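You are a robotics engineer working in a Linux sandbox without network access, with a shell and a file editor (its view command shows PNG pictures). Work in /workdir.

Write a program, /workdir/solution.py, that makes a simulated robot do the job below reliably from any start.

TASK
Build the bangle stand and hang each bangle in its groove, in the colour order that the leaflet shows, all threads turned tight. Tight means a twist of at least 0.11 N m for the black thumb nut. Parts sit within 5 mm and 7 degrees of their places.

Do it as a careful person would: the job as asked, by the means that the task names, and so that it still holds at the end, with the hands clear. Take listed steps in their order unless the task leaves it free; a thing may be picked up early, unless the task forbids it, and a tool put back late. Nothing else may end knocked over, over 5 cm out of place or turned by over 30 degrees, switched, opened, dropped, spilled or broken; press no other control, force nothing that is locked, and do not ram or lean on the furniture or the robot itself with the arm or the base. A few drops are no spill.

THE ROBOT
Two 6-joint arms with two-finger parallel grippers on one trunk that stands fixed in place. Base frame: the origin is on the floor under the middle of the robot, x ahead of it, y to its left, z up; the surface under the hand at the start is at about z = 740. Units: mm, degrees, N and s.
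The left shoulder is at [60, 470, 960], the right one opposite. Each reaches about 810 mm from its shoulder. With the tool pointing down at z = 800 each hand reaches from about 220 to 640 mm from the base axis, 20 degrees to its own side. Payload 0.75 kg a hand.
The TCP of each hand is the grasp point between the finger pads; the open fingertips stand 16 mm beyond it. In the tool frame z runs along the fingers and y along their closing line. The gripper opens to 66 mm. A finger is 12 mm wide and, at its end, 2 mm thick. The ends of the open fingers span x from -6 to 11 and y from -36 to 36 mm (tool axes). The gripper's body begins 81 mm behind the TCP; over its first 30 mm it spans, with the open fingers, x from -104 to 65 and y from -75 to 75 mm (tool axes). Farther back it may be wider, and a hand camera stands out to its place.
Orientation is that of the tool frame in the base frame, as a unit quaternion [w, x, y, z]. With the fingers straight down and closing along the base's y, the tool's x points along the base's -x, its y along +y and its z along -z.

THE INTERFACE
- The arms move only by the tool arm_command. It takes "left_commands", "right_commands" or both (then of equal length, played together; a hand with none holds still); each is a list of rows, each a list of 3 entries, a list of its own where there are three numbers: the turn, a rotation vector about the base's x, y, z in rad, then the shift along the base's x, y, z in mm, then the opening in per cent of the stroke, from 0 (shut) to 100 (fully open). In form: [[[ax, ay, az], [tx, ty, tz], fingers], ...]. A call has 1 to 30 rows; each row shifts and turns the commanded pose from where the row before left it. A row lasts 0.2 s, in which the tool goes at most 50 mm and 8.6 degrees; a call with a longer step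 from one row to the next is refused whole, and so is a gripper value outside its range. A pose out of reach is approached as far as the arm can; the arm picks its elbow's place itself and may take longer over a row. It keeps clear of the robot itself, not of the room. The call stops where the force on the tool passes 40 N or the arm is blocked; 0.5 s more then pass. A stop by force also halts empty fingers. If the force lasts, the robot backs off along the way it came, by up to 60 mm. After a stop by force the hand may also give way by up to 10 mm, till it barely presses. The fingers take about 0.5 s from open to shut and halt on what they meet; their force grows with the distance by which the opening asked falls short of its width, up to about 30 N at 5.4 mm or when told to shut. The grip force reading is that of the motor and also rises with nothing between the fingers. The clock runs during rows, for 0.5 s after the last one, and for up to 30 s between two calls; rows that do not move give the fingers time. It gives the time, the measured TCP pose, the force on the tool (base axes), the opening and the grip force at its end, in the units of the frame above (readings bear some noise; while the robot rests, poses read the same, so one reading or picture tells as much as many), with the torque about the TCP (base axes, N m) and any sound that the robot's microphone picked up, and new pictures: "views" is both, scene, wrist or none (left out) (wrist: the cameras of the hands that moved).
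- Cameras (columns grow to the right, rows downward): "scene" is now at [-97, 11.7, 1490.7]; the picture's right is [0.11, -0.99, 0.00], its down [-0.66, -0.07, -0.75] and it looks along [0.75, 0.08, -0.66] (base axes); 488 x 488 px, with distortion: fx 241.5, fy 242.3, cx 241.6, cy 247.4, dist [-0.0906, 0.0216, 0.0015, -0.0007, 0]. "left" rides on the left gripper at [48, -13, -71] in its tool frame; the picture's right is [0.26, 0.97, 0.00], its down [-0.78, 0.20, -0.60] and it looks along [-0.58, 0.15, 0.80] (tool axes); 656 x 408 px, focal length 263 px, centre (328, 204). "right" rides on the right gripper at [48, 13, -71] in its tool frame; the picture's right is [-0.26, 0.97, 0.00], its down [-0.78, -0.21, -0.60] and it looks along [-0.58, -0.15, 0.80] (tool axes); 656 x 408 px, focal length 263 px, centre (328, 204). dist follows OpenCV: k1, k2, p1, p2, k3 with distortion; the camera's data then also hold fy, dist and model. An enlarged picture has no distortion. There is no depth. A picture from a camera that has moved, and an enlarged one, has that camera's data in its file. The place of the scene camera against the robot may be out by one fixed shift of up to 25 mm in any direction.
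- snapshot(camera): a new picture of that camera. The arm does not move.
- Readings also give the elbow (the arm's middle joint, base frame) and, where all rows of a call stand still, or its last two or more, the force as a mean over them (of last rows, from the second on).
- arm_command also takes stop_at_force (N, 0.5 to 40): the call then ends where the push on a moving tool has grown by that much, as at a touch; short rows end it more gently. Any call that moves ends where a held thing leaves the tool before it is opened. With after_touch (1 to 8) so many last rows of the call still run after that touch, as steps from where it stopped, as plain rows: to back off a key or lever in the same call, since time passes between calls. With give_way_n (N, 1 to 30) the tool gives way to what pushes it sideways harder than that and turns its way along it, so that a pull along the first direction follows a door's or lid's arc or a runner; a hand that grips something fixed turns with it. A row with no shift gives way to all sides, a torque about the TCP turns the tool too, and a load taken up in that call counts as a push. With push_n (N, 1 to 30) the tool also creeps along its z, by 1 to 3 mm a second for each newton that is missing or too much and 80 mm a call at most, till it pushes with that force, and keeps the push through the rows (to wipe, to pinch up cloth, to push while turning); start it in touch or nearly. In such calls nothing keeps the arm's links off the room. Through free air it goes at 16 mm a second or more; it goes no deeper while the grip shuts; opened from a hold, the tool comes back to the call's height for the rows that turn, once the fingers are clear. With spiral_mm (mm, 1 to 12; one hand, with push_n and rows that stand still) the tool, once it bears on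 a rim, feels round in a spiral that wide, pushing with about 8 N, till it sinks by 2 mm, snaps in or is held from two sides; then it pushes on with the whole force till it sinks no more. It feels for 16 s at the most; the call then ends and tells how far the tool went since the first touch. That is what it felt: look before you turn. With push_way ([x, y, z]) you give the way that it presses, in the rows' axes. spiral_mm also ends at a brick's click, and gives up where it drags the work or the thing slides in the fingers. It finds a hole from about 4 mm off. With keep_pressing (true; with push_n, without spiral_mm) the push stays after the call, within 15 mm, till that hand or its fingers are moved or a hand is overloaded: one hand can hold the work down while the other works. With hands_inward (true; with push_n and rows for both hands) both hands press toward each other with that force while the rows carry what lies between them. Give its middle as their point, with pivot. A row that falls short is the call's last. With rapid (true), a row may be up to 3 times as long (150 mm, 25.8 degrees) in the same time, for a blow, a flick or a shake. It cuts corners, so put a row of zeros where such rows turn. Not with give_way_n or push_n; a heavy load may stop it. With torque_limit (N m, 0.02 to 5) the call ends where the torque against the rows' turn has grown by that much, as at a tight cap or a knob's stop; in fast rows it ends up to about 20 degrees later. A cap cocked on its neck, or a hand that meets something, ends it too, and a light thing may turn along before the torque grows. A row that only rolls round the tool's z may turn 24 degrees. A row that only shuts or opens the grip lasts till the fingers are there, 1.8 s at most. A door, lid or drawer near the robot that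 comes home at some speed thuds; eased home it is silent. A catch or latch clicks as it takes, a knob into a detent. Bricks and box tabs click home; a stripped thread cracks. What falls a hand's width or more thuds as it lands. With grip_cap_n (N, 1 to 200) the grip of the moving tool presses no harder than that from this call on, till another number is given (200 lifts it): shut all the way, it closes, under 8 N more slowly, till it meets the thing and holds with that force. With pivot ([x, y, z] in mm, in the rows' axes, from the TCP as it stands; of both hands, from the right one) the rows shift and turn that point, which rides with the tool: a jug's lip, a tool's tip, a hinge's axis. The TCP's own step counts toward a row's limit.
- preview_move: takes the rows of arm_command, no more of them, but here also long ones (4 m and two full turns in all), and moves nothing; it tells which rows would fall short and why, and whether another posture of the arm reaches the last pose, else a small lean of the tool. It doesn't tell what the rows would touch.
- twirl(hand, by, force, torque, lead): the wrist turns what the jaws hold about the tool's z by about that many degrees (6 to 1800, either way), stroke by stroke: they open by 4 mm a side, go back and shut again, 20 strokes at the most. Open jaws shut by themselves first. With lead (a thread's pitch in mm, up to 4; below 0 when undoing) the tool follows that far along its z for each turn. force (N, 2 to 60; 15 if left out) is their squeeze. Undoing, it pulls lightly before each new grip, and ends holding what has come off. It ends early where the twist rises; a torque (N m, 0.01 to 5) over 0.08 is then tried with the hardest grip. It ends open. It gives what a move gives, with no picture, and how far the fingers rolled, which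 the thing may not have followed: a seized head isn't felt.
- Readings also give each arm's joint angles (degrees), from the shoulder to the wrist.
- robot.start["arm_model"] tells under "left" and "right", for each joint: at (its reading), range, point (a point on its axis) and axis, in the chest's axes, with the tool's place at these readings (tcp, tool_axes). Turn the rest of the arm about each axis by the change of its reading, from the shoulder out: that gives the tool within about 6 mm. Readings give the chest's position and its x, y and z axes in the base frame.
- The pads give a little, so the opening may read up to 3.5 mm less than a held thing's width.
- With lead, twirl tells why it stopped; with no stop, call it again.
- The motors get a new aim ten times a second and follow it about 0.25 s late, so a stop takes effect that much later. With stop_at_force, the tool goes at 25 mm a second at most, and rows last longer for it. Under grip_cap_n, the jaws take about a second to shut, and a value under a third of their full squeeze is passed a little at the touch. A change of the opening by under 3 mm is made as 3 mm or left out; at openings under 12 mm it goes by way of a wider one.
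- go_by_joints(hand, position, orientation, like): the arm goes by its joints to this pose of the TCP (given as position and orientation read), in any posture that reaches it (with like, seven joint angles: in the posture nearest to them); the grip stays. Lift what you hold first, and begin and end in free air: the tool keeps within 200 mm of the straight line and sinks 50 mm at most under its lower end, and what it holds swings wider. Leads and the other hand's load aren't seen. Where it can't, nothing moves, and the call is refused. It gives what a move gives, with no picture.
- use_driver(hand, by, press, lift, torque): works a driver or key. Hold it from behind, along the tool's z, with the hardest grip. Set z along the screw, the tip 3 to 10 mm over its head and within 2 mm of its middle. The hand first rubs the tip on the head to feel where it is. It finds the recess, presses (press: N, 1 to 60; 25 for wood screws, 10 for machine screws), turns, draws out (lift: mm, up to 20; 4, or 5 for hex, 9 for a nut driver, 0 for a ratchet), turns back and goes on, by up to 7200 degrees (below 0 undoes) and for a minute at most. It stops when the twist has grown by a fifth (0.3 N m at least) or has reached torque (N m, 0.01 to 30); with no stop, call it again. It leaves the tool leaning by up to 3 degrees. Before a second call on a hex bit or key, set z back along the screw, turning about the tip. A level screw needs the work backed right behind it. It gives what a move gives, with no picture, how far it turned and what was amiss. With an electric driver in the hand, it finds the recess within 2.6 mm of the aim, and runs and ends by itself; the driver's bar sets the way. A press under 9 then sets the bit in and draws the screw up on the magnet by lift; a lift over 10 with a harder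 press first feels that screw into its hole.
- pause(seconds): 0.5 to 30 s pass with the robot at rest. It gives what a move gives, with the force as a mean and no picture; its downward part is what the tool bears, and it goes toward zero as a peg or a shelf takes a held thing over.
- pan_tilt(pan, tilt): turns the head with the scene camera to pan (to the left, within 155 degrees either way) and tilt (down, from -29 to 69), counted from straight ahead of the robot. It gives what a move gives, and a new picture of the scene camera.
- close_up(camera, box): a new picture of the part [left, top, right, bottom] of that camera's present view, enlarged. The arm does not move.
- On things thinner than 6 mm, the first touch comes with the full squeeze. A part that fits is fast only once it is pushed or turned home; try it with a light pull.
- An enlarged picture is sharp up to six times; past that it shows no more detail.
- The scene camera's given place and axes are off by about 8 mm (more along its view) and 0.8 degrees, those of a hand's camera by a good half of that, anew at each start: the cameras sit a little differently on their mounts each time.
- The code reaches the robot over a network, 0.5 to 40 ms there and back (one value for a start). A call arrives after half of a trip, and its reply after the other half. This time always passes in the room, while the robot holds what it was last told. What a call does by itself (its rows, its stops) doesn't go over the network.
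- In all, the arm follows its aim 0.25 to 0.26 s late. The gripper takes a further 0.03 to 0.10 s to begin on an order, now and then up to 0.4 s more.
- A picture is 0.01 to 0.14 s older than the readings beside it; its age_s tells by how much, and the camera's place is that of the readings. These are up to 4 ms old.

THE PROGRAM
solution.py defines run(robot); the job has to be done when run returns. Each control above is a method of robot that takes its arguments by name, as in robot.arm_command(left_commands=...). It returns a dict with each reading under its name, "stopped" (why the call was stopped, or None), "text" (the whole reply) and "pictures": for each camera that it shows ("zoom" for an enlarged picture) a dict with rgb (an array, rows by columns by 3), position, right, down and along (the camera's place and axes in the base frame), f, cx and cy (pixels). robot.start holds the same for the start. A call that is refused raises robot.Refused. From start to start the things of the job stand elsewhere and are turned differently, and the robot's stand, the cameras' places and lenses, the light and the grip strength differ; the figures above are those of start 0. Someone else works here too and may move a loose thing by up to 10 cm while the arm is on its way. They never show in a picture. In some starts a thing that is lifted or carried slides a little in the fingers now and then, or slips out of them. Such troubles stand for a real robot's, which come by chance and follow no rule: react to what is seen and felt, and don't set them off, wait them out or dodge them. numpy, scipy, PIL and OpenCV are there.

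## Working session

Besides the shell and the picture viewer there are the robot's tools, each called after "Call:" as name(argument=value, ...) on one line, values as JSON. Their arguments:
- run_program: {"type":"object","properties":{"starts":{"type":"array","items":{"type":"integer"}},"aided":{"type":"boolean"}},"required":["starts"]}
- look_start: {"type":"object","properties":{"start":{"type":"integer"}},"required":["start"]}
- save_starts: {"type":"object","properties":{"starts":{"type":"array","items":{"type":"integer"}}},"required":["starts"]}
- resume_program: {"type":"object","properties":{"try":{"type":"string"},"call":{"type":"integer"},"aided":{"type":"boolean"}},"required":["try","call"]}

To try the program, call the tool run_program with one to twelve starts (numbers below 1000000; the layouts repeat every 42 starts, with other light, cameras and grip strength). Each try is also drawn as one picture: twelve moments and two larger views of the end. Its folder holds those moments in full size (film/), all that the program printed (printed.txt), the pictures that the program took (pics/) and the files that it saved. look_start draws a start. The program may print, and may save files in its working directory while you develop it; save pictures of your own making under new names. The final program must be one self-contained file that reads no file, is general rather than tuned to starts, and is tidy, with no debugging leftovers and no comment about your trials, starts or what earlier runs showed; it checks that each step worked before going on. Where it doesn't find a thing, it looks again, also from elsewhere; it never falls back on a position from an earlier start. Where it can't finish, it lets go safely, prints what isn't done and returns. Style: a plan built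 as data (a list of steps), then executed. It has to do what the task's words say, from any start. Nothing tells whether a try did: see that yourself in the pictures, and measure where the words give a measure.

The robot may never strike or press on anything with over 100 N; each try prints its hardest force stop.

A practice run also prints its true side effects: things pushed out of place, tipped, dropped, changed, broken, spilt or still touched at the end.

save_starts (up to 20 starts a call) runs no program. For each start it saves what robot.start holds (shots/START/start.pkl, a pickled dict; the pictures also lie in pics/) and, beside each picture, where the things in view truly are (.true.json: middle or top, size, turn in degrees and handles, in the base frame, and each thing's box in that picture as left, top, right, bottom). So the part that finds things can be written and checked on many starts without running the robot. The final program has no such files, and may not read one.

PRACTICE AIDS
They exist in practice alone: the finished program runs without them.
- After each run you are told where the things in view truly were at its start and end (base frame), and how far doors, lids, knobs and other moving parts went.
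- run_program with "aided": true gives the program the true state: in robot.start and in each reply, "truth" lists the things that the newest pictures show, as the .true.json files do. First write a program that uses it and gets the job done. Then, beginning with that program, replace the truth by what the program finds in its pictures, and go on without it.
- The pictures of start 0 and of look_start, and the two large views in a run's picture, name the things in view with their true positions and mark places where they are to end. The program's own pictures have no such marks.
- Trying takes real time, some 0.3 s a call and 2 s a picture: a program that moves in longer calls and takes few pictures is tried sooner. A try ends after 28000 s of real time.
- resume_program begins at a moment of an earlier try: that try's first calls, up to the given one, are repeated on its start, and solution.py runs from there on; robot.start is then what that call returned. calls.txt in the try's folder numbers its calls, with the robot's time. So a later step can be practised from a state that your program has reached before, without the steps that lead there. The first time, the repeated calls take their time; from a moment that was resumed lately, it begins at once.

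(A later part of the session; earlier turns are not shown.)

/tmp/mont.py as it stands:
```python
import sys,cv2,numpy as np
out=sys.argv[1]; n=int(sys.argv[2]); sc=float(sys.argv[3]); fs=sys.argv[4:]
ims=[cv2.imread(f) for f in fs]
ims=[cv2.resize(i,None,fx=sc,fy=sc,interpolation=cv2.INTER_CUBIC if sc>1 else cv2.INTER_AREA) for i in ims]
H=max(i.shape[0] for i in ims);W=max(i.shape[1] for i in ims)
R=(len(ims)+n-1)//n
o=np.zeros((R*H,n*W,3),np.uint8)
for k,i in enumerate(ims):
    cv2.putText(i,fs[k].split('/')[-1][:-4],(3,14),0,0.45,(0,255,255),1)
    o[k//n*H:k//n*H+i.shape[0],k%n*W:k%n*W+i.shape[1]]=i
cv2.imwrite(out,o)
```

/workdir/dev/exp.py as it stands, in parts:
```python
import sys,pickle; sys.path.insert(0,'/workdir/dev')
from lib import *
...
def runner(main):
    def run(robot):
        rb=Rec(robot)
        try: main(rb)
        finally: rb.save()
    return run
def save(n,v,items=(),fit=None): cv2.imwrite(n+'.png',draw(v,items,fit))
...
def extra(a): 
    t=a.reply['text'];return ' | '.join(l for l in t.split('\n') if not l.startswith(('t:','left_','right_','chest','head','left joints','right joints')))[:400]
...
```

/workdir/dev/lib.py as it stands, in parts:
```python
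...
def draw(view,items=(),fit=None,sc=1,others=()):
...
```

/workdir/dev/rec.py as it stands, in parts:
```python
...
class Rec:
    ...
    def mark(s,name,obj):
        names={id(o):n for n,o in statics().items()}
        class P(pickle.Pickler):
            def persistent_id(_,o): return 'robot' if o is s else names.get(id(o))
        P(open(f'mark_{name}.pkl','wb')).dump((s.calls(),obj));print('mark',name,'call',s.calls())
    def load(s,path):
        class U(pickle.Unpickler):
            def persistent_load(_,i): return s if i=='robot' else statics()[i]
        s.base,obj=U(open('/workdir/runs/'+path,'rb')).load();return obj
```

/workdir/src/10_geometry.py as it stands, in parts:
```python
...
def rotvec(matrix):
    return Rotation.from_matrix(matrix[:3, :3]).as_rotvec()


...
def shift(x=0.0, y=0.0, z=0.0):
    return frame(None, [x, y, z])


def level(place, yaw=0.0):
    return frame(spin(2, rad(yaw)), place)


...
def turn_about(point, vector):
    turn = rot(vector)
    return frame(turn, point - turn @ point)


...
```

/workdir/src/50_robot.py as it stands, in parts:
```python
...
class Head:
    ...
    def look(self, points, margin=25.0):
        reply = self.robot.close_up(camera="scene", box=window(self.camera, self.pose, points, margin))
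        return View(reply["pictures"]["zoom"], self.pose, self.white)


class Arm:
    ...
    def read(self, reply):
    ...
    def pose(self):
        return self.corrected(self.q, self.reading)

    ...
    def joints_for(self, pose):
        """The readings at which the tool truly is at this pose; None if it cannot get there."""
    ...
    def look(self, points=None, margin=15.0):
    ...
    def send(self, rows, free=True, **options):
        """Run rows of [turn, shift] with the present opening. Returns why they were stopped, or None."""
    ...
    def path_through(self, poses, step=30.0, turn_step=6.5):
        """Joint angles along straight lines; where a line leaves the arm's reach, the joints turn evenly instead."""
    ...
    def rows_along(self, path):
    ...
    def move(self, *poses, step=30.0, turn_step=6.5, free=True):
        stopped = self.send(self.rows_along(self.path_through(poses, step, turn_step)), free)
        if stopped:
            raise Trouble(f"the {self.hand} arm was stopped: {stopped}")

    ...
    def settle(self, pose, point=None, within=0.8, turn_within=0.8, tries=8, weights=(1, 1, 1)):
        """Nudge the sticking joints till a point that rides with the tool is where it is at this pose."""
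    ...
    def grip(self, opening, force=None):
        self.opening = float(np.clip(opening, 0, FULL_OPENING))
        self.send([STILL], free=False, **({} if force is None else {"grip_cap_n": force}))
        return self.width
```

```bash
cd /workdir/runs/019_start0; python /tmp/mont.py /tmp/m.png 3 0.75 p0.png p1.png p2.png p3.png p4.png p5.png; python - <<'E'
import pickle
L=pickle.load(open('log.pkl','rb'))
for n,k,r in L[1:9]:
    print(n,{a:b for a,b in k.items() if 'commands' not in a}); print(r['text'][:700]); print()
E
```

```text
arm_command {}
t: 179.1
left_position: [297.6, 262.1, 914.8]
left_orientation: [0.257, 0.448, 0.84, -0.165]
left_contact_force: [1.2, -0.7, 1.9]
left_moment: [0.06, 0.03, 0.01]
left_width: 66.0
left_gripper_force: 0.0
left_joint angles: [30.5, -15.7, 0.0, 144.4, 42.2, 25.8, -60.0]
left_elbow: [39.1, 482.0, 1265.1]
right_position: [393.9, 87.5, 871.2]
right_orientation: [0.216, -0.528, 0.814, 0.11]
right_contact_force: [-0.2, 0.3, -0.1]
right_moment: [-0.02, 0.04, -0.03]
right_width: 20.4
right_gripper_force: 29.5
right_joint angles: [58.9, 48.3, 0.0, 54.7, 0.7, 49.0, -7.5]
right_elbow: [195.9, -244.1, 1115.0]
right joints allow a turn about the tool's z of: [180.0, -160.0]
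chest position: [0.0, -0.0, 959.8

close_up {'camera': 'left', 'box': [247.86560299371794, 164.47375320192643, 357.1989363270513, 232.47375320192643]}
6.00 times; it has an f, cx and cy of its own

arm_command {}
t: 180.5
left_position: [297.4, 262.2, 914.5]
left_orientation: [0.256, 0.448, 0.84, -0.165]
left_contact_force: [0.8, -0.2, 1.1]
left_moment: [-0.01, 0.07, 0.01]
left_width: 66.0
left_gripper_force: 0.0
left_joint angles: [30.5, -15.7, 0.0, 144.5, 42.2, 25.8, -60.0]
left_elbow: [39.1, 482.0, 1265.1]
right_position: [395.4, 87.2, 869.1]
right_orientation: [0.219, -0.525, 0.815, 0.108]
right_contact_force: [0.8, 0.5, 1.6]
right_moment: [-0.04, 0.03, 0.06]
right_width: 20.4
right_gripper_force: 29.4
right_joint angles: [58.9, 48.4, 0.0, 55.0, 0.1, 48.3, -6.8]
right_elbow: [196.2, -244.0, 1114.1]
right joints allow a turn about the tool's z of: [180.0, -170.0]
chest position: [0.0, -0.0, 959.8]

close_up {'camera': 'left', 'box': [247.86560299371794, 164.47375320192643, 357.1989363270513, 232.47375320192643]}
6.00 times; it has an f, cx and cy of its own

arm_command {'push_n': 4, 'push_way': [0, 0, -1]}
t: 182.7
left_position: [297.0, 262.4, 914.0]
left_orientation: [0.256, 0.448, 0.84, -0.165]
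left_contact_force: [0.5, -0.4, 0.4]
left_mean force: [0.57, -0.36, 1.14]
left_moment: [0.06, 0.01, -0.01]
left_width: 66.0
left_gripper_force: 0.1
left_joint angles: [30.5, -15.7, 0.0, 144.5, 42.2, 25.8, -60.0]
left_elbow: [39.1, 482.0, 1265.1]
right_position: [396.5, 89.1, 868.9]
right_orientation: [0.226, -0.524, 0.814, 0.112]
right_contact_force: [1.7, 2.8, 5.0]
right_mean force: [1.74, 2.2, 5.69]
right_moment: [0.01, -0.02, 0.04]
right_width: 20.4
right_gripper_force: 30.2
right_joint angles: [58.9, 48.4, 0.0, 55.3, 0.1, 47.1, -6.8]
right_elbow: [196.0, -244.1, 1114.9]
right joints allow a turn 

close_up {'camera': 'left', 'box': [247.86560299371794, 164.47375320192643, 357.1989363270513, 232.47375320192643]}
6.00 times; it has an f, cx and cy of its own

arm_command {'push_n': 4, 'push_way': [0, 0, -1]}
t: 184.5
left_position: [296.8, 262.5, 913.8]
left_orientation: [0.255, 0.448, 0.841, -0.164]
left_contact_force: [0.9, 0.4, 1.3]
left_moment: [0.04, 0.01, 0.01]
left_width: 66.0
left_gripper_force: 0.0
left_joint angles: [30.5, -15.7, 0.0, 144.6, 42.2, 25.8, -60.0]
left_elbow: [39.1, 482.0, 1265.1]
right_position: [393.6, 89.1, 869.8]
right_orientation: [0.251, -0.214, 0.944, 0.033]
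right_contact_force: [-1.0, -5.5, 4.8]
right_moment: [0.02, 0.01, 0.04]
right_width: 20.4
right_gripper_force: 30.1
right_joint angles: [65.3, 55.3, 0.0, 41.9, -22.9, 63.1, 46.6]
right_elbow: [176.9, -215.0, 1082.0]
right joints allow a turn about the tool's z of: [120.0, -220.0]
chest position: [-0.1, -0.0, 959

close_up {'camera': 'left', 'box': [247.86560299371794, 164.47375320192643, 357.1989363270513, 232.47375320192643]}
6.00 times; it has an f, cx and cy of its own
```

View /tmp/m.png

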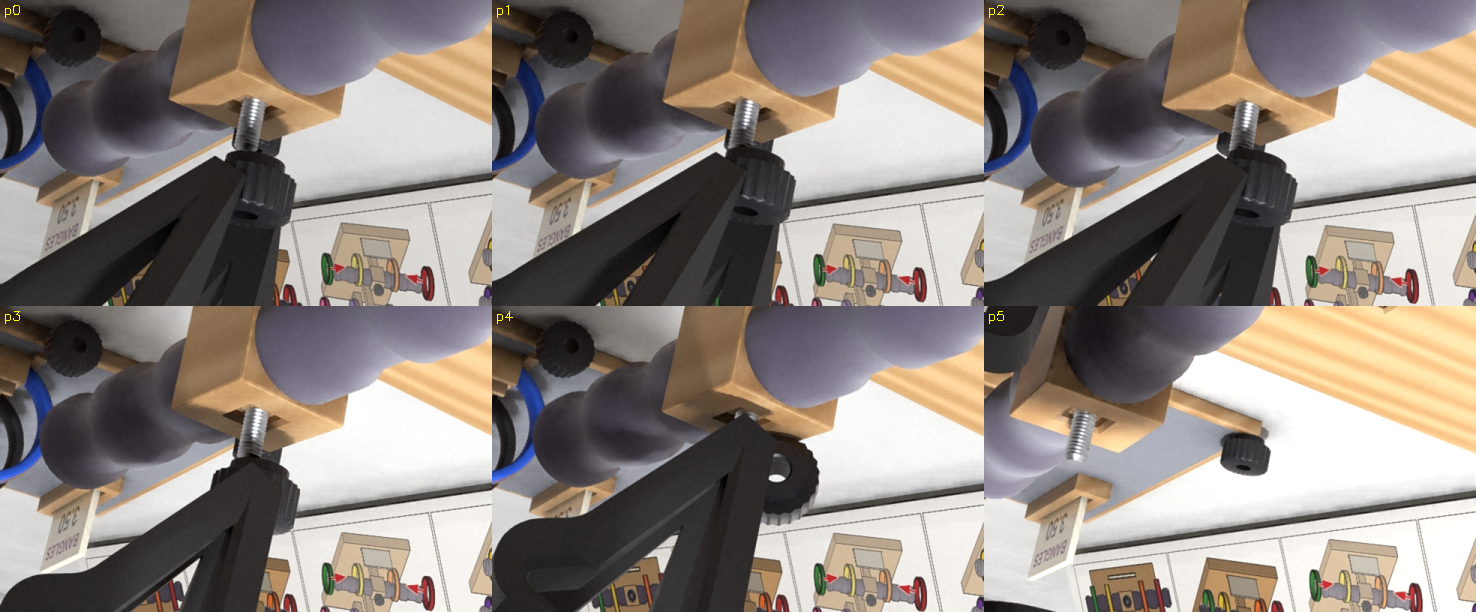

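```bash
cd /workdir; cat > solution.py <<'E'
import sys; sys.path.insert(0,'/workdir/dev')
from exp import *
def main(rb):
    b,O,held,goal=rb.load('018_start0/mark_nut.pkl');L,R=b.left,b.right;sh=NUT
    def st(t): P=inv(goal)@R.pose@held;print(t,P[:3,3],deg(rotvec(P)),R.force,R.reply['right_moment'],R.width,extra(R))
    k=[0]
    def pic():
        v=L.look(put(goal,[[0,0,-8]]),22);v.image*=1.5;save('p%d'%k[0],v);k[0]+=1
    def pv(rows):
        r=rb.preview_move(right_commands=rows);print('PREVIEW',{a:b for a,b in r.items() if a!='pictures'})
    pv([STILL+[0]]);pv([[[0,0,0],[0,400,0],0]]);print(R.command[:3,3],R.reading[:3,3])
    print(R.settle(shift(z=2)@goal@inv(held),goal[:3,3],within=.8,turn_within=1.2,weights=(1,1,.3)));st('settled');pic()
    R.send([STILL]*3,push_n=8,push_way=[0,0,-1],spiral_mm=4);st('spiral');pic()
    print(R.reply['text'])
    R.send([STILL],free=False);st('still');pic()
    rb.mark('on',(b,O,held,goal))
    def turn(a,**o):
        n=int(abs(a)/7)+1;P=(R.pose@held)[:3,3]
        path=R.path_through([turn_about(P,rad(a*i/n)*EZ)@R.pose for i in range(1,n+1)],turn_step=8)
        R.send(R.rows_along(path),free=False,**o)
    turn(-40,push_n=4,push_way=[0,0,-1]);st('turn');pic()
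    R.grip(34);st('open');pic()
run=runner(main)
E
```

```text
(no output)
```

Call:
resume_program(try="018_start0", call=148)

```text
start 0: the program ran to its end; ended at 200 s after 12 calls; force stops 0; side effects: none; picture: runs/020_start0/film.png
truly, at the start (base frame, mm): bangle stand foot middle [459.0, 92.0, 752.0], turned -87.0 degrees; price sign middle [526.0, -270.0, 772.0], turned -80.0 degrees; short post middle [528.0, 290.0, 801.0], turned -102.0 degrees; long velvet roll middle [320.0, 355.0, 764.0], turned 91.0 degrees; red bangle middle [426.0, -224.0, 777.0], turned -80.0 degrees; orange bangle middle [321.0, -156.0, 777.0], turned -80.0 degrees; yellow bangle middle [349.0, -322.0, 777.0], turned -80.0 degrees; green bangle middle [433.0, -265.0, 777.0], turned -80.0 degrees; middling post middle [557.0, 423.0, 826.0], turned -102.0 degrees; long velvet roll middle [410.0, 384.0, 764.0], turned -102.0 degrees; teal bangle middle [335.0, -239.0, 777.0], turned -80.0 degrees; blue bangle middle [412.0, -141.0, 777.0], turned -80.0 degrees; purple bangle middle [440.0, -307.0, 777.0], turned -80.0 degrees; pink bangle middle [328.0, -198.0, 777.0], turned -80.0 degrees; tall post middle [543.0, 356.0, 851.0], turned -102.0 degrees; short velvet roll middle [482.0, 319.0, 764.0], turned -108.0 degrees
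truly, at the end (base frame, mm): bangle stand foot middle [459.0, 92.0, 752.0], turned -87.0 degrees; price sign middle [526.0, -271.0, 772.0], turned -80.0 degrees; short post middle [394.0, 88.0, 797.0], turned -87.0 degrees; long velvet roll middle [323.0, 356.0, 764.0], turned 90.0 degrees; red bangle middle [426.0, -224.0, 777.0], turned -81.0 degrees; orange bangle middle [321.0, -156.0, 777.0], turned -80.0 degrees; yellow bangle middle [349.0, -322.0, 777.0], turned -80.0 degrees; green bangle middle [433.0, -265.0, 777.0], turned -80.0 degrees; middling post middle [560.0, 423.0, 826.0], turned -102.0 degrees; long velvet roll middle [394.0, 88.0, 820.0], turned -88.0 degrees; teal bangle middle [335.0, -239.0, 777.0], turned -80.0 degrees; blue bangle middle [412.0, -141.0, 777.0], turned -80.0 degrees; purple bangle middle [440.0, -307.0, 777.0], turned -80.0 degrees; pink bangle middle [328.0, -198.0, 777.0], turned -80.0 degrees; tall post middle [546.0, 356.0, 851.0], turned -102.0 degrees; short velvet roll middle [485.0, 319.0, 764.0], turned -109.0 degrees
PREVIEW {'stopped': None, 'text': 'every row is in reach', 'every row is in reach': ''}
PREVIEW {'stopped': None, 'text': 'right hand would fall short: row 1 (row 1: the arm is stretched; short by 352.0 mm and 0.0 degrees; no clear posture reaches the last pose from here)', 'right hand would fall short': 'row 1 (row 1: the arm is stretched; short by 352.0 mm and 0.0 degrees; no clear posture reaches the last pose from here)'}
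[395.49  89.56 883.21] [394.8  86.7 876.9]
True
settled [0.42 0.38 3.23] [0.19 0.39 0.24] [0.  0.2 0.8] [-0.01, 0.0, -0.02] 20.4 
spiral [ 5.22  1.2  -0.53] [ 0.67 -1.35  1.37] [-2.  -3.1  9.1] [-0.02, 0.0, -0.01] 20.4 the right tool went since the first touch: [0.6, 0.9, -1.7]
t: 196.7
left_position: [296.4, 262.4, 912.9]
left_orientation: [0.255, 0.449, 0.84, -0.165]
left_contact_force: [-0.4, 0.4, 0.4]
left_mean force: [0.18, -0.01, 1.01]
left_moment: [-0.01, 0.06, 0.01]
left_width: 66.0
left_gripper_force: 0.0
left_joint angles: [30.6, -15.7, 0.0, 144.7, 42.5, 25.7, -60.4]
left_elbow: [39.9, 481.9, 1265.0]
right_position: [396.0, 91.2, 867.4]
right_orientation: [0.227, -0.534, 0.805, 0.119]
right_contact_force: [-2.0, -3.1, 9.1]
right_mean force: [-0.07, 0.08, 8.53]
right_moment: [-0.02, 0.0, -0.01]
right_width: 20.4
right_gripper_force: 29.7
right_joint angles: [58.7, 48.7, 0.0, 55.3, 1.9, 46.4, -9.5]
right_elbow: [198.0, -244.0, 1112.9]
right joints allow a turn about the tool's z of: [180.0, -160.0]
the right tool went since the first touch: [0.6, 0.9, -1.7]
chest position: [-0.1, -0.0, 959.8]
chest axes: [[1.0, 0.0, 0.0001], [0.0, 1.0, 0.0], [-0.0001, 0.0, 1.0]]
head pan, tilt: [6.1, 41.5]
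still [ 5.3   1.27 -0.53] [ 0.67 -1.35  1.37] [-1.8 -3.6  7.8] [-0.01, 0.01, -0.04] 20.4 
mark on call 156
turn [ 4.26 -3.34 -0.54] [  1.01  -0.48 -39.68] [-1.  -4.4  6. ] [0.03, 0.03, 0.06] 20.4 
open [ -0.48  -3.13 -13.3 ] [  0.28   1.21 -40.23] [-2.4 -5.   0.3] [0.0, -0.01, 0.03] 34.2
```

```bash
cd /workdir/runs/020_start0; python /tmp/mont.py /tmp/m.png 3 0.75 p0.png p1.png p2.png p3.png p4.png
```

```text
(no output)
```

View /tmp/m.png

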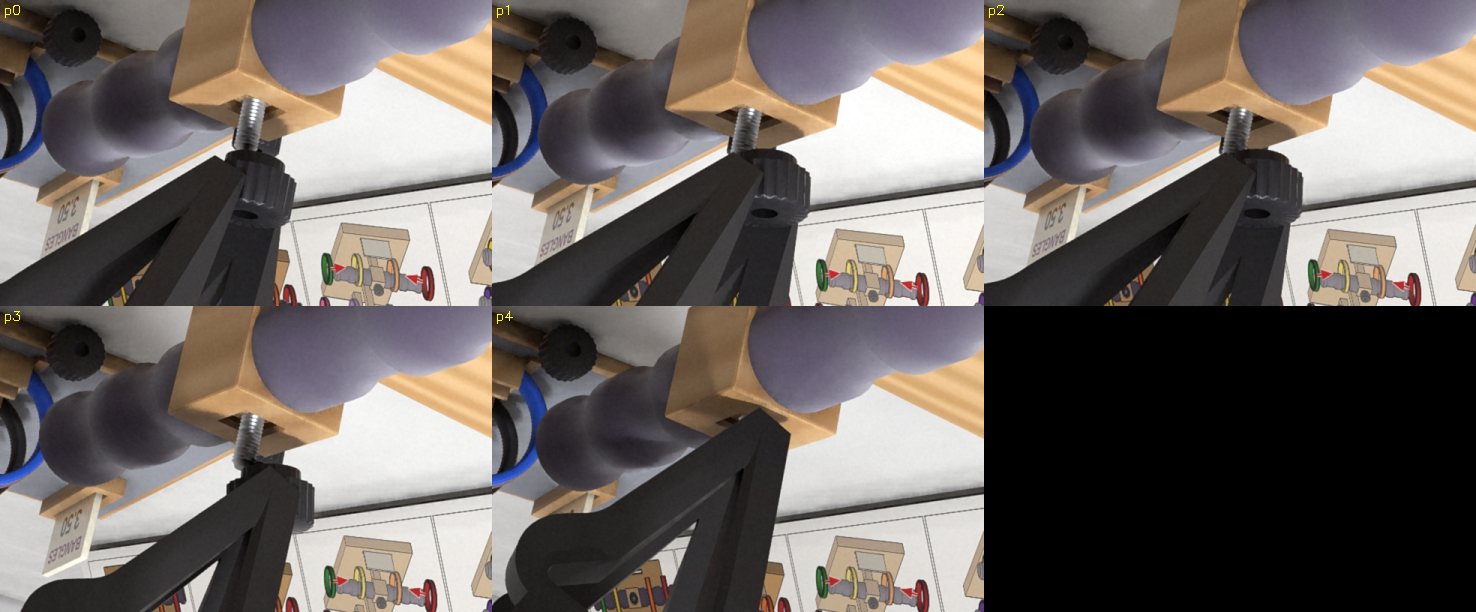

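```bash
cd /workdir; cat > solution.py <<'E'
import sys; sys.path.insert(0,'/workdir/dev')
from exp import *
def main(rb):
    b,O,held,goal=rb.load('018_start0/mark_nut.pkl');L,R=b.left,b.right;sh=NUT
    def st(t): P=inv(goal)@R.pose@held;print(t,P[:3,3],deg(rotvec(P)),R.force,R.reply['right_moment'],R.width,extra(R))
    k=[0]
    def pic():
        v=L.look(put(goal,[[0,0,-8]]),22);v.image*=1.5;w=R.look(put(goal,[[0,0,-8]]),18);w.image*=1.5
        cv2.imwrite('p%d.png'%k[0],np.hstack([draw(v)[:,150:500],draw(w)[:,150:500]]));k[0]+=1
    for dx,dy in((0,0),(-1.2,0),(-1.2,1.2),(0,1.2),(-1.2,-1.2),(-2.4,0)):
        g=goal@shift(dx,dy)
        R.move(shift(z=4)@g@inv(held),step=4)
        print(R.settle(shift(z=2.5)@g@inv(held),g[:3,3],within=.7,turn_within=1.5,weights=(1,1,.4)));st('settled %s %s'%(dx,dy))
        for z in(0,-2,-4):
            R.move(shift(z=z)@g@inv(held),step=2,free=False);st('  down')
        pic();rb.mark('t%d'%k[0],(b,O,held,goal))
run=runner(main)
E
```

```text
(no output)
```

Call:
resume_program(try="018_start0", call=148)

```text
start 0: the program ran to its end; ended at 218 s after 57 calls; force stops 0; side effects: bs nut2 is still touched; picture: runs/021_start0/film.png
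truly, at the start (base frame, mm): bangle stand foot middle [459.0, 92.0, 752.0], turned -87.0 degrees; price sign middle [526.0, -270.0, 772.0], turned -80.0 degrees; short post middle [528.0, 290.0, 801.0], turned -102.0 degrees; long velvet roll middle [320.0, 355.0, 764.0], turned 91.0 degrees; red bangle middle [426.0, -224.0, 777.0], turned -80.0 degrees; orange bangle middle [321.0, -156.0, 777.0], turned -80.0 degrees; yellow bangle middle [349.0, -322.0, 777.0], turned -80.0 degrees; green bangle middle [433.0, -265.0, 777.0], turned -80.0 degrees; middling post middle [557.0, 423.0, 826.0], turned -102.0 degrees; long velvet roll middle [410.0, 384.0, 764.0], turned -102.0 degrees; teal bangle middle [335.0, -239.0, 777.0], turned -80.0 degrees; blue bangle middle [412.0, -141.0, 777.0], turned -80.0 degrees; purple bangle middle [440.0, -307.0, 777.0], turned -80.0 degrees; pink bangle middle [328.0, -198.0, 777.0], turned -80.0 degrees; tall post middle [543.0, 356.0, 851.0], turned -102.0 degrees; short velvet roll middle [482.0, 319.0, 764.0], turned -108.0 degrees
truly, at the end (base frame, mm): bangle stand foot middle [459.0, 92.0, 752.0], turned -87.0 degrees; price sign middle [526.0, -271.0, 772.0], turned -80.0 degrees; short post middle [394.0, 88.0, 797.0], turned -87.0 degrees; long velvet roll middle [323.0, 356.0, 764.0], turned 90.0 degrees; red bangle middle [426.0, -224.0, 777.0], turned -81.0 degrees; orange bangle middle [321.0, -156.0, 777.0], turned -80.0 degrees; yellow bangle middle [349.0, -322.0, 777.0], turned -80.0 degrees; green bangle middle [433.0, -265.0, 777.0], turned -80.0 degrees; middling post middle [560.0, 423.0, 826.0], turned -102.0 degrees; long velvet roll middle [394.0, 88.0, 820.0], turned -87.0 degrees; teal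 bangle middle [335.0, -239.0, 777.0], turned -80.0 degrees; blue bangle middle [412.0, -141.0, 777.0], turned -80.0 degrees; purple bangle middle [440.0, -307.0, 777.0], turned -80.0 degrees; pink bangle middle [328.0, -198.0, 777.0], turned -80.0 degrees; tall post middle [546.0, 356.0, 851.0], turned -102.0 degrees; short velvet roll middle [485.0, 319.0, 764.0], turned -109.0 degrees
True
settled 0 0 [-0.02  0.23  0.99] [0.28 0.69 0.31] [-1.3 -2.5  1.1] [0.03, 0.04, -0.01] 20.4 
  down [ 2.1  -0.74  0.91] [ 0.11 -0.54 -0.29] [2.3 5.6 2.2] [-0.06, 0.04, 0.02] 20.4 
  down [ 1.85 -0.28  0.91] [ 0.22 -0.53 -0.29] [-0.9 -1.1  4.3] [0.04, -0.01, 0.02] 20.4 
  down [2.65 0.13 1.16] [ 0.26 -0.81 -0.3 ] [-0.7 -2.1  3.2] [0.02, -0.02, -0.05] 20.4 
mark t1 call 161
True
settled -1.2 0 [-0.79 -0.32  2.77] [-0.01  0.51 -0.07] [-2.6 -2.8 -1.6] [-0.08, 0.02, -0.04] 20.4 
  down [0.86 0.42 0.92] [ 0.37 -0.38 -0.17] [2.5 4.5 2. ] [-0.04, -0.01, -0.01] 20.4 
  down [ 1.69 -0.07  0.82] [ 0.17 -0.65 -0.11] [0.6 0.  2.7] [0.02, 0.02, 0.05] 20.4 
  down [2.45 0.41 0.76] [ 0.3  -0.99 -0.15] [2.  3.1 4.8] [-0.04, 0.06, 0.05] 20.4 
mark t2 call 169
True
settled -1.2 1.2 [-1.24  0.67  1.67] [ 0.12 -0.02  0.31] [1.8 3.  0.8] [-0.04, 0.02, 0.0] 20.4 
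  down [-2.28 -0.01 -1.88] [ 0.19  0.19 -0.27] [1.3 0.9 0.8] [-0.01, 0.03, 0.03] 20.4 
  down [-2.73  0.9  -2.59] [ 0.02  0.29 -0.11] [-1.5 -3.6  0.5] [0.06, 0.01, 0.01] 20.4 
  down [-1.3   1.34 -2.86] [ 0.05 -0.1  -0.15] [-1.5 -1.6  0.8] [-0.01, 0.02, 0.02] 20.4 
mark t3 call 177
True
settled 0 1.2 [-0.19  1.69  2.5 ] [ 0.12  0.02 -0.28] [-0.8 -0.7 -0.3] [0.01, -0.05, -0.03] 20.4 
  down [0.68 2.66 1.43] [ 0.23 -0.33  0.06] [0.3 0.9 0.6] [-0.05, 0.04, -0.04] 20.4 
  down [0.58 1.86 0.91] [ 0.17 -0.39 -0.06] [-1.2 -0.9  2. ] [0.02, -0.02, 0.02] 20.4 
  down [2.1  2.72 0.95] [ 0.44 -0.83 -0.13] [-0.1  1.9  3.5] [-0.04, 0.02, 0.0] 20.4 
mark t4 call 186
True
settled -1.2 -1.2 [-1.35 -1.19  2.63] [-0.17 -0.48 -0.04] [ 2.5  3.4 -0.1] [-0.05, 0.01, 0.03] 20.4 
  down [-1.82  0.63  2.97] [ 0.45 -0.2  -0.24] [-3.1 -3.4  0.1] [0.01, -0.02, -0.04] 20.4 
  down [-1.05 -0.82 -0.18] [-0.1  -0.15 -0.03] [-2.7 -5.2  0.2] [0.01, -0.01, 0.04] 20.4 
  down [ 0.5   0.54 -0.48] [ 0.25 -0.47 -0.14] [-1.4 -2.1 -0.3] [0.01, -0.02, -0.04] 20.4 
mark t5 call 198
True
settled -2.4 0 [-2.24 -0.3   3.18] [ 0.15 -0.06 -0.1 ] [-0.4 -0.7  0.1] [-0.02, -0.02, -0.02] 20.4 
  down [-1.31 -0.3   1.19] [ 0.18 -0.55 -0.11] [0.8 1.4 0.1] [-0.08, 0.03, -0.02] 20.4 
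  down [-2.62 -0.31 -1.96] [ 0.08  0.   -0.13] [-3.5 -4.3 -0.3] [0.05, -0.04, 0.04] 20.4 
  down [-2.15 -0.31 -3.21] [ 0.08  0.01 -0.08] [-2.6 -3.3  0.2] [-0.06, 0.01, 0.03] 20.4 
mark t6 call 205
```

```bash
cd /workdir/runs/021_start0; python /tmp/mont.py /tmp/m.png 2 1 p0.png p1.png p2.png p3.png p4.png p5.png
```

```text
(no output)
```

View /tmp/m.png

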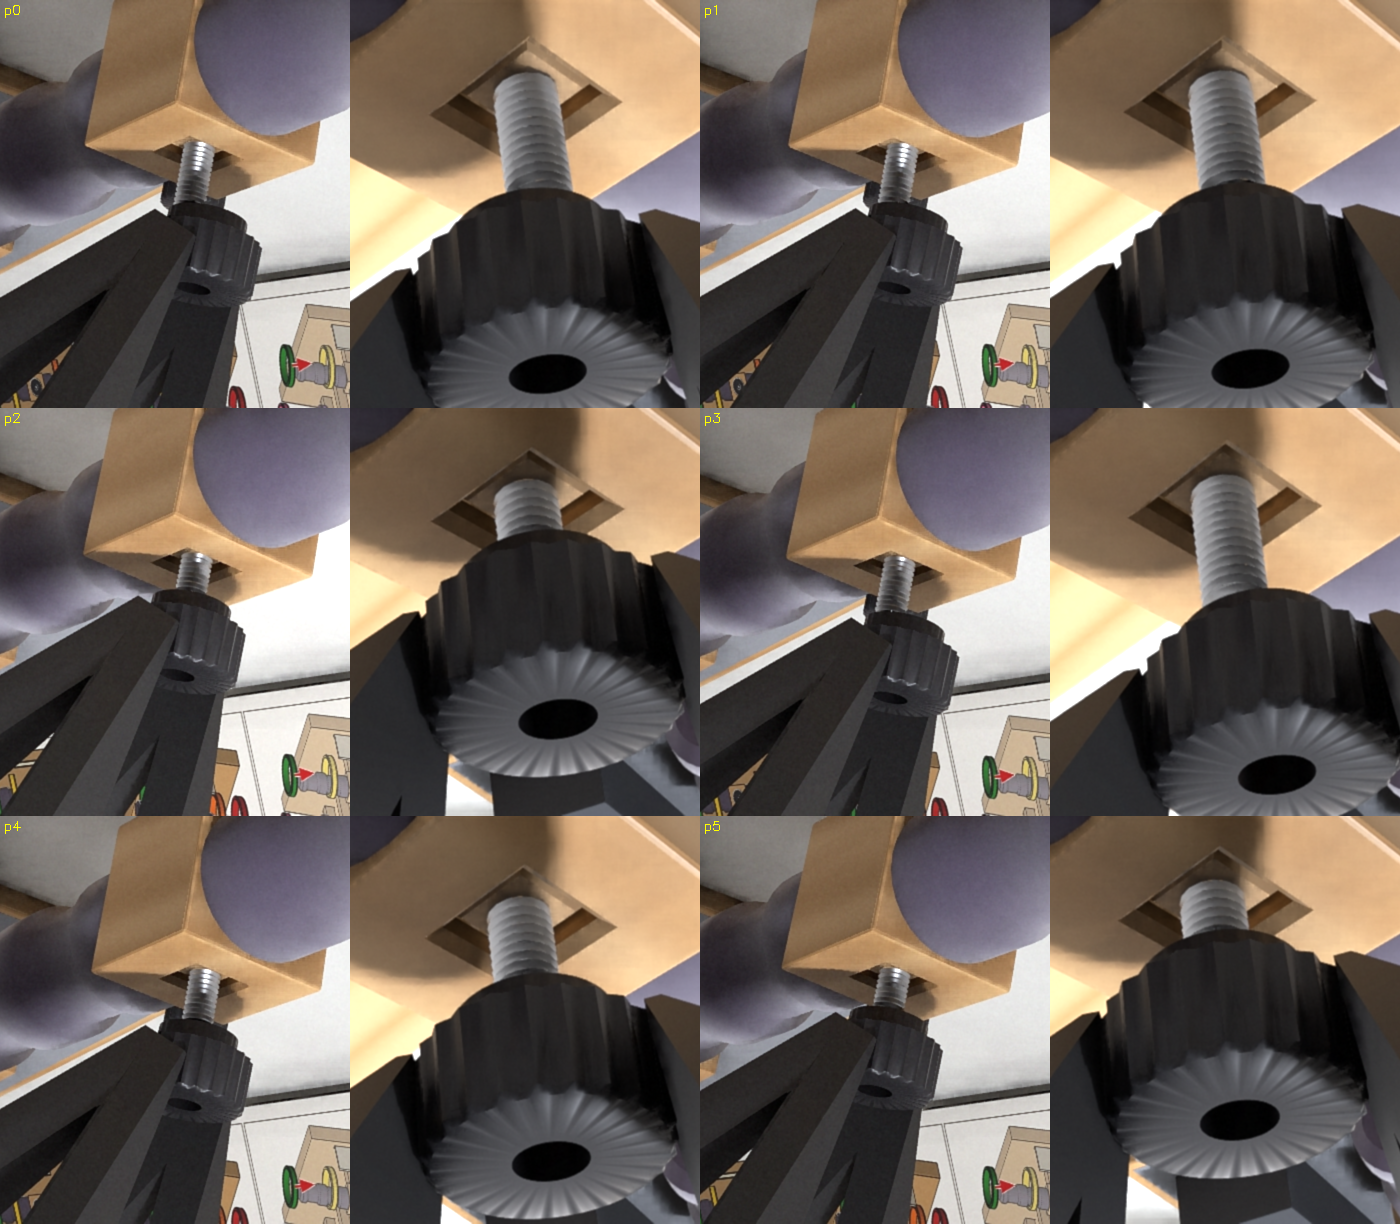

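```bash
cd /workdir; cat > solution.py <<'E'
import sys; sys.path.insert(0,'/workdir/dev')
from exp import *
def main(rb):
    b,O,held,goal=rb.load('021_start0/mark_t6.pkl');L,R=b.left,b.right;sh=NUT
    goal=goal@shift(-2,0)
    def st(t): P=inv(goal)@R.pose@held;print(t,P[:3,3],deg(rotvec(P)),R.force,R.reply['right_moment'],R.width,extra(R))
    k=[0]
    def pic():
        v=L.look(put(goal,[[0,0,-10]]),22);v.image*=1.5;w=R.look(put(goal,[[0,0,-10]]),18);w.image*=1.5
        cv2.imwrite('p%d.png'%k[0],np.hstack([draw(v)[:,150:500],draw(w)[:,150:500]]));k[0]+=1
    for z in(-6,-8,-10):
        R.move(shift(z=z)@goal@inv(held),step=2,free=False);st('  down')
    pic()
    z=(inv(goal)@R.pose@held)[2,3]
    def at(a,z): return goal@level([0,0,z],a)@inv(held)
    def turn(a,c,z):
        n=int(abs(c-a)/7)+1
        R.move(*[at(a+(c-a)*i/n,z) for i in range(1,n+1)],turn_step=8,free=False)
    R.move(at(0,z-1),free=False)
    turn(0,-50,z-1);st('turn');rb.mark('on',(b,O,held,goal))
    R.grip(34);st('open');pic()
    for i in range(8):
        turn(-50,50,z);st('back');R.grip(0);st('shut');turn(50,-50,z-1);st('turn');z=(inv(goal)@R.pose@held)[2,3];R.grip(34)
        if i%2:pic()
    rb.mark('on2',(b,O,held,goal))
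run=runner(main)
E
```

```text
(no output)
```

Call:
resume_program(try="021_start0", call=205)

```text
start 0: the program ran to its end; ended at 298 s after 50 calls; force stops 0; side effects: none; picture: runs/022_start0/film.png
truly, at the start (base frame, mm): bangle stand foot middle [459.0, 92.0, 752.0], turned -87.0 degrees; price sign middle [526.0, -270.0, 772.0], turned -80.0 degrees; short post middle [528.0, 290.0, 801.0], turned -102.0 degrees; long velvet roll middle [320.0, 355.0, 764.0], turned 91.0 degrees; red bangle middle [426.0, -224.0, 777.0], turned -80.0 degrees; orange bangle middle [321.0, -156.0, 777.0], turned -80.0 degrees; yellow bangle middle [349.0, -322.0, 777.0], turned -80.0 degrees; green bangle middle [433.0, -265.0, 777.0], turned -80.0 degrees; middling post middle [557.0, 423.0, 826.0], turned -102.0 degrees; long velvet roll middle [410.0, 384.0, 764.0], turned -102.0 degrees; teal bangle middle [335.0, -239.0, 777.0], turned -80.0 degrees; blue bangle middle [412.0, -141.0, 777.0], turned -80.0 degrees; purple bangle middle [440.0, -307.0, 777.0], turned -80.0 degrees; pink bangle middle [328.0, -198.0, 777.0], turned -80.0 degrees; tall post middle [543.0, 356.0, 851.0], turned -102.0 degrees; short velvet roll middle [482.0, 319.0, 764.0], turned -108.0 degrees
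truly, at the end (base frame, mm): bangle stand foot middle [459.0, 92.0, 752.0], turned -87.0 degrees; price sign middle [526.0, -271.0, 772.0], turned -80.0 degrees; short post middle [394.0, 88.0, 797.0], turned -87.0 degrees; long velvet roll middle [323.0, 356.0, 764.0], turned 90.0 degrees; red bangle middle [426.0, -224.0, 777.0], turned -81.0 degrees; orange bangle middle [321.0, -156.0, 777.0], turned -80.0 degrees; green bangle middle [433.0, -265.0, 777.0], turned -80.0 degrees; middling post middle [560.0, 423.0, 826.0], turned -102.0 degrees; long velvet roll middle [394.0, 88.0, 820.0], turned -87.0 degrees; blue bangle middle [412.0, -141.0, 777.0], turned -80.0 degrees; purple bangle middle [440.0, -307.0, 777.0], turned -80.0 degrees; pink bangle middle [328.0, -198.0, 777.0], turned -80.0 degrees; tall post middle [546.0, 356.0, 851.0], turned -102.0 degrees; short velvet roll middle [485.0, 319.0, 764.0], turned -109.0 degrees; white bangle middle [342.0, -281.0, 777.0], turned -80.0 degrees; black bangle middle [419.0, -183.0, 777.0], turned -80.0 degrees
0.62 -5.15] [ 0.27 -0.55 -0.07] [0.5 0.2 1.4] [-0.06, 0.01, 0.01] 20.4 
  down [ 1.26  0.61 -5.25] [ 0.27 -0.55 -0.07] [-1.1 -3.8  3. ] [-0.08, 0.05, -0.02] 20.4 
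turn [-0.31  1.48 -4.87] [  0.04  -0.25 -49.89] [-1.5 -4.  -0.9] [0.13, -0.01, 0.09] 20.4 
mark on call 212
open [-1.68  1.53 -5.09] [ -0.09   0.13 -50.13] [-3.  -7.1  0. ] [0.01, 0.0, 0.04] 34.5 
back [-0.42  0.88 -3.8 ] [ 0.27 -0.22 50.31] [-3.6 -4.1  0.4] [-0.01, -0.01, 0.06] 34.5 
shut [-0.1   0.98 -3.98] [ 0.3  -0.29 50.42] [0.6 0.4 0.7] [-0.11, 0.05, 0.01] 20.1 
turn [ 0.75  0.49 -4.26] [  0.58  -0.12 -49.62] [-1.7 -4.7 -0.1] [0.16, 0.0, 0.07] 20.1 
back [-1.26  0.6  -3.34] [ 0.19 -0.3  49.97] [-3.5 -5.4  0.3] [-0.04, 0.01, -0.05] 33.9 
shut [-1.27  0.75 -3.12] [ 0.16 -0.32 50.06] [-3.4 -5.  -0.3] [-0.05, 0.07, -0.01] 20.1 
turn [ 0.74  1.94 -3.42] [  0.3   -0.05 -49.54] [-1.1 -5.3 -0.1] [0.12, -0.01, 0.04] 20.1 
back [ 0.06  0.49 -1.3 ] [ 0.2  -0.25 49.85] [-3.8 -4.4  0.7] [-0.02, -0.03, -0.02] 33.9 
shut [ 0.43  0.84 -1.18] [ 0.24 -0.38 50.06] [1.2 0.5 1.9] [-0.07, 0.02, -0.03] 20.4 
turn [ 0.12  0.1  -1.76] [  0.45  -0.09 -49.69] [-2.5 -5.6  0.2] [0.07, -0.01, 0.05] 20.4 
back [-0.9   0.6  -0.63] [ 0.08 -0.35 49.93] [-4.5 -5.   0.2] [0.0, 0.03, -0.01] 34.2 
shut [-0.54  0.9  -0.5 ] [ 0.2  -0.42 50.27] [-5.1 -5.7 -0.4] [-0.04, 0.03, 0.0] 20.4 
turn [-0.7   1.81 -0.86] [  0.39   0.05 -49.71] [-1.2 -4.9  0. ] [0.1, -0.02, 0.04] 20.4 
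back [-0.76 -0.68 -0.22] [ 0.15 -0.23 49.92] [-3.7 -5.5  0.4] [0.02, -0.02, -0.04] 34.2 
shut [-0.71 -0.39  0.21] [ 0.22 -0.22 50.45] [-4.2 -6.3 -0.3] [-0.03, -0.01, 0.01] 20.1 
turn [-0.27  1.41 -0.45] [  0.13   0.09 -49.8 ] [-1.  -4.8  0.6] [0.11, -0.01, 0.06] 20.1 
back [-0.4   1.78  1.13] [ 0.05 -0.21 50.31] [-2.3 -2.6  0.8] [-0.03, 0.0, -0.03] 34.2 
shut [0.36 2.57 1.17] [ 0.17 -0.6  50.39] [2.  3.2 2.7] [-0.11, 0.08, 0.02] 20.1 
turn [0.02 1.78 1.27] [  0.27  -0.25 -49.36] [-1.6 -4.2  0.7] [0.18, 0.04, 0.07] 20.1 
back [-0.8   1.05  2.01] [ 0.17 -0.39 49.94] [-4.6 -5.6  0.2] [-0.02, -0.04, -0.03] 34.2 
shut [ 0.57 -1.96  4.79] [ 0.24 -0.79 50.3 ] [-4.1 -4.6  0.7] [0.03, -0.01, -0.02] 0.0 
turn [ 1.5  -4.35  4.77] [  0.17  -0.56 -50.31] [-1.5 -6.8  1.2] [0.01, -0.04, 0.0] 0.0 
back [-0.42 -0.58  5.56] [ 0.41 -0.1  50.27] [-4.1 -5.1  0.3] [-0.02, -0.02, -0.02] 33.9 
shut [-0.41 -0.53  6.19] [ 0.36 -0.36 50.36] [-0.1  0.1  1.3] [-0.06, 0.01, -0.05] 0.0 
turn [-1.    0.51  4.56] [  0.03   0.19 -49.48] [-2.8 -6.   0.9] [0.0, 0.03, 0.04] 0.0 
mark on2 call 255
```

```bash
cd /workdir/runs/022_start0; head -3 printed.txt; python /tmp/mont.py /tmp/m.png 2 1 p0.png p1.png p2.png p3.png p4.png p5.png
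```

```text
  down [ 1.65  0.25 -2.65] [ 0.17 -0.55 -0.06] [ 0.9 -0.8  1.2] [-0.05, 0.03, -0.03] 20.4 
  down [ 1.12  0.62 -5.15] [ 0.27 -0.55 -0.07] [0.5 0.2 1.4] [-0.06, 0.01, 0.01] 20.4 
  down [ 1.26  0.61 -5.25] [ 0.27 -0.55 -0.07] [-1.1 -3.8  3. ] [-0.08, 0.05, -0.02] 20.4 
```

View /tmp/m.png

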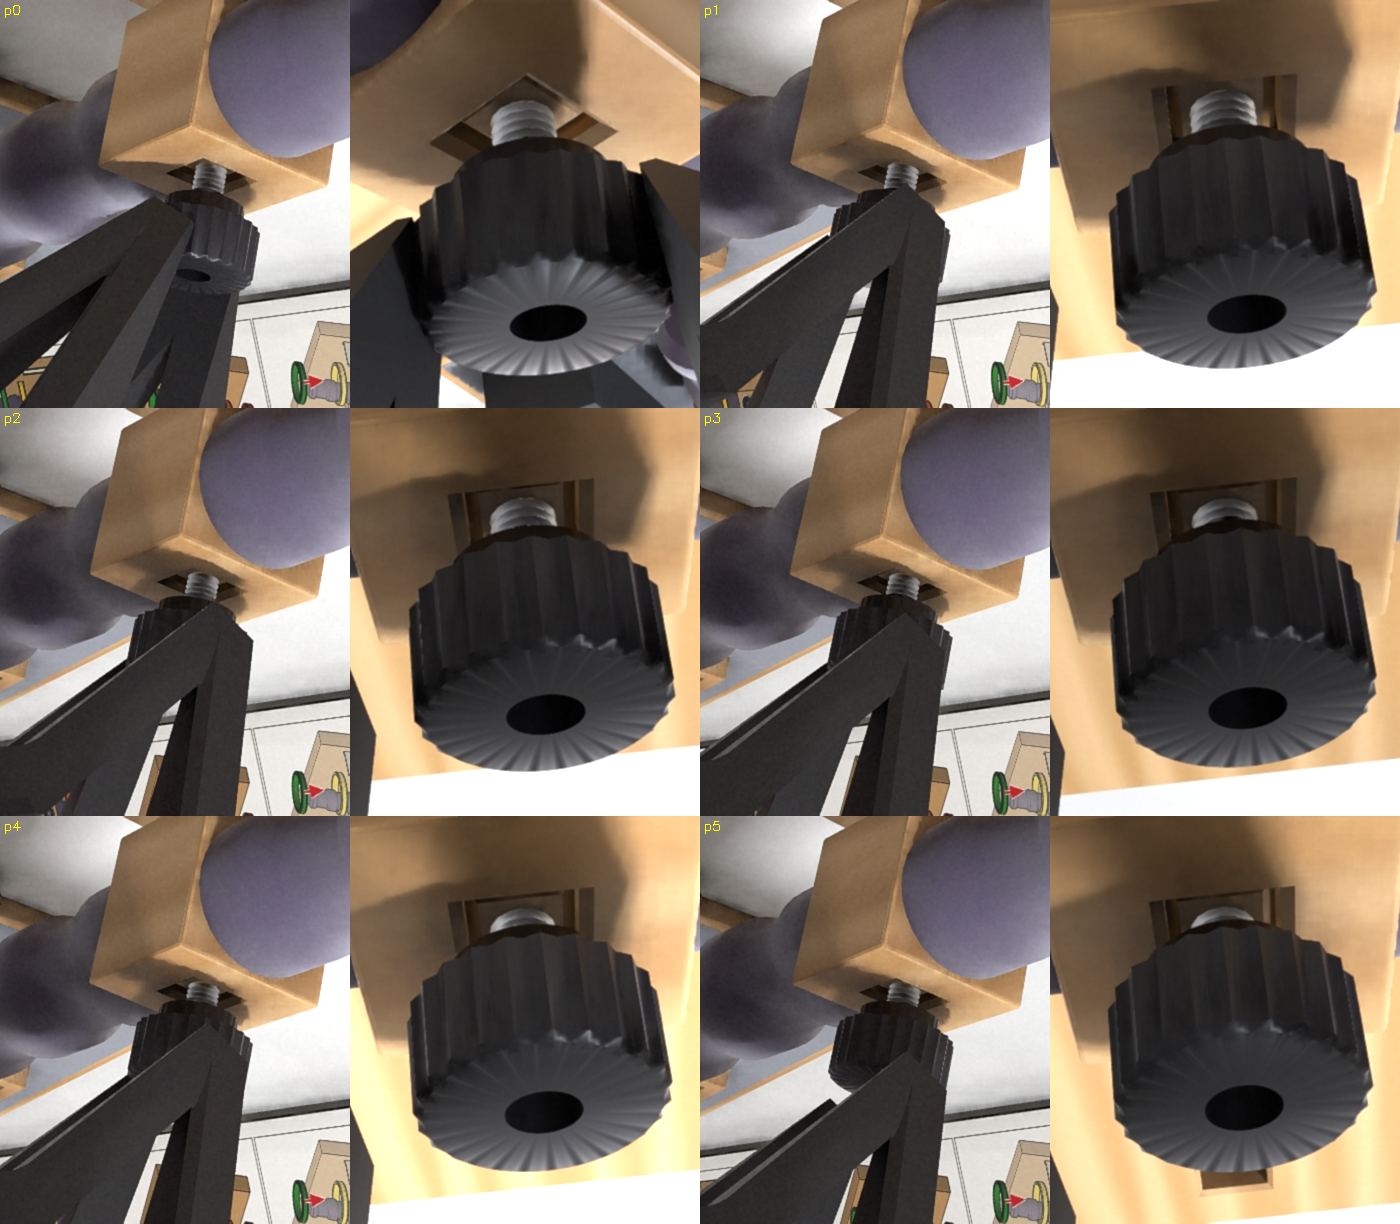

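```bash
cd /workdir; cat > solution.py <<'E'
import sys,time; sys.path.insert(0,'/workdir/dev')
from exp import *
def main(rb):
    b,O,held,goal=rb.load('022_start0/mark_on.pkl');L,R=b.left,b.right;sh=NUT
    goal=goal@shift(0,1)
    def st(t): P=inv(goal)@R.pose@held;print(t,P[:3,3],deg(rotvec(P))[2].round(1),R.force,R.reply['right_moment'],R.width,deg(R.lag()),extra(R))
    k=[0]
    def pic():
        v=L.look(put(goal,[[0,0,-12]]),22);v.image*=1.5;w=R.look(put(goal,[[0,0,-12]]),18);w.image*=1.5
        cv2.imwrite('p%d.png'%k[0],np.hstack([draw(v)[:,150:500],draw(w)[:,150:500]]));k[0]+=1
    def at(a,z): return goal@level([0,0,z],a)@inv(held)
    t0=time.time();z=-5.2
    for i in range(27):
        angles=np.linspace(-50,50,13)
        back=R.rows_along([R.q]+[R.joints_for(at(a,z+.5)) for a in angles[1:]]);q=R.joints_for(at(50,z+.5))
        fwd=R.rows_along([q]+[R.joints_for(at(a,z)) for a in angles[-2::-1]])
        rows=[STILL+[50]]+[r+[50] for r in back]+[STILL+[50],STILL+[0]]+[r+[0] for r in fwd]
        for j in range(0,len(rows),30): R.read(rb.arm_command(right_commands=rows[j:j+30]))
        z=max(z-.28,-11);st('%d %d'%(i,len(rows)))
        if i in(8,16,20,22,24,26):pic()
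        if i==15: rb.mark('near',(b,O,held,goal,z))
    print(time.time()-t0)
    R.grip(34);R.move(at(-50,30))
    rb.mark('tight',(b,O,held,goal))
run=runner(main)
E
```

```text
(no output)
```

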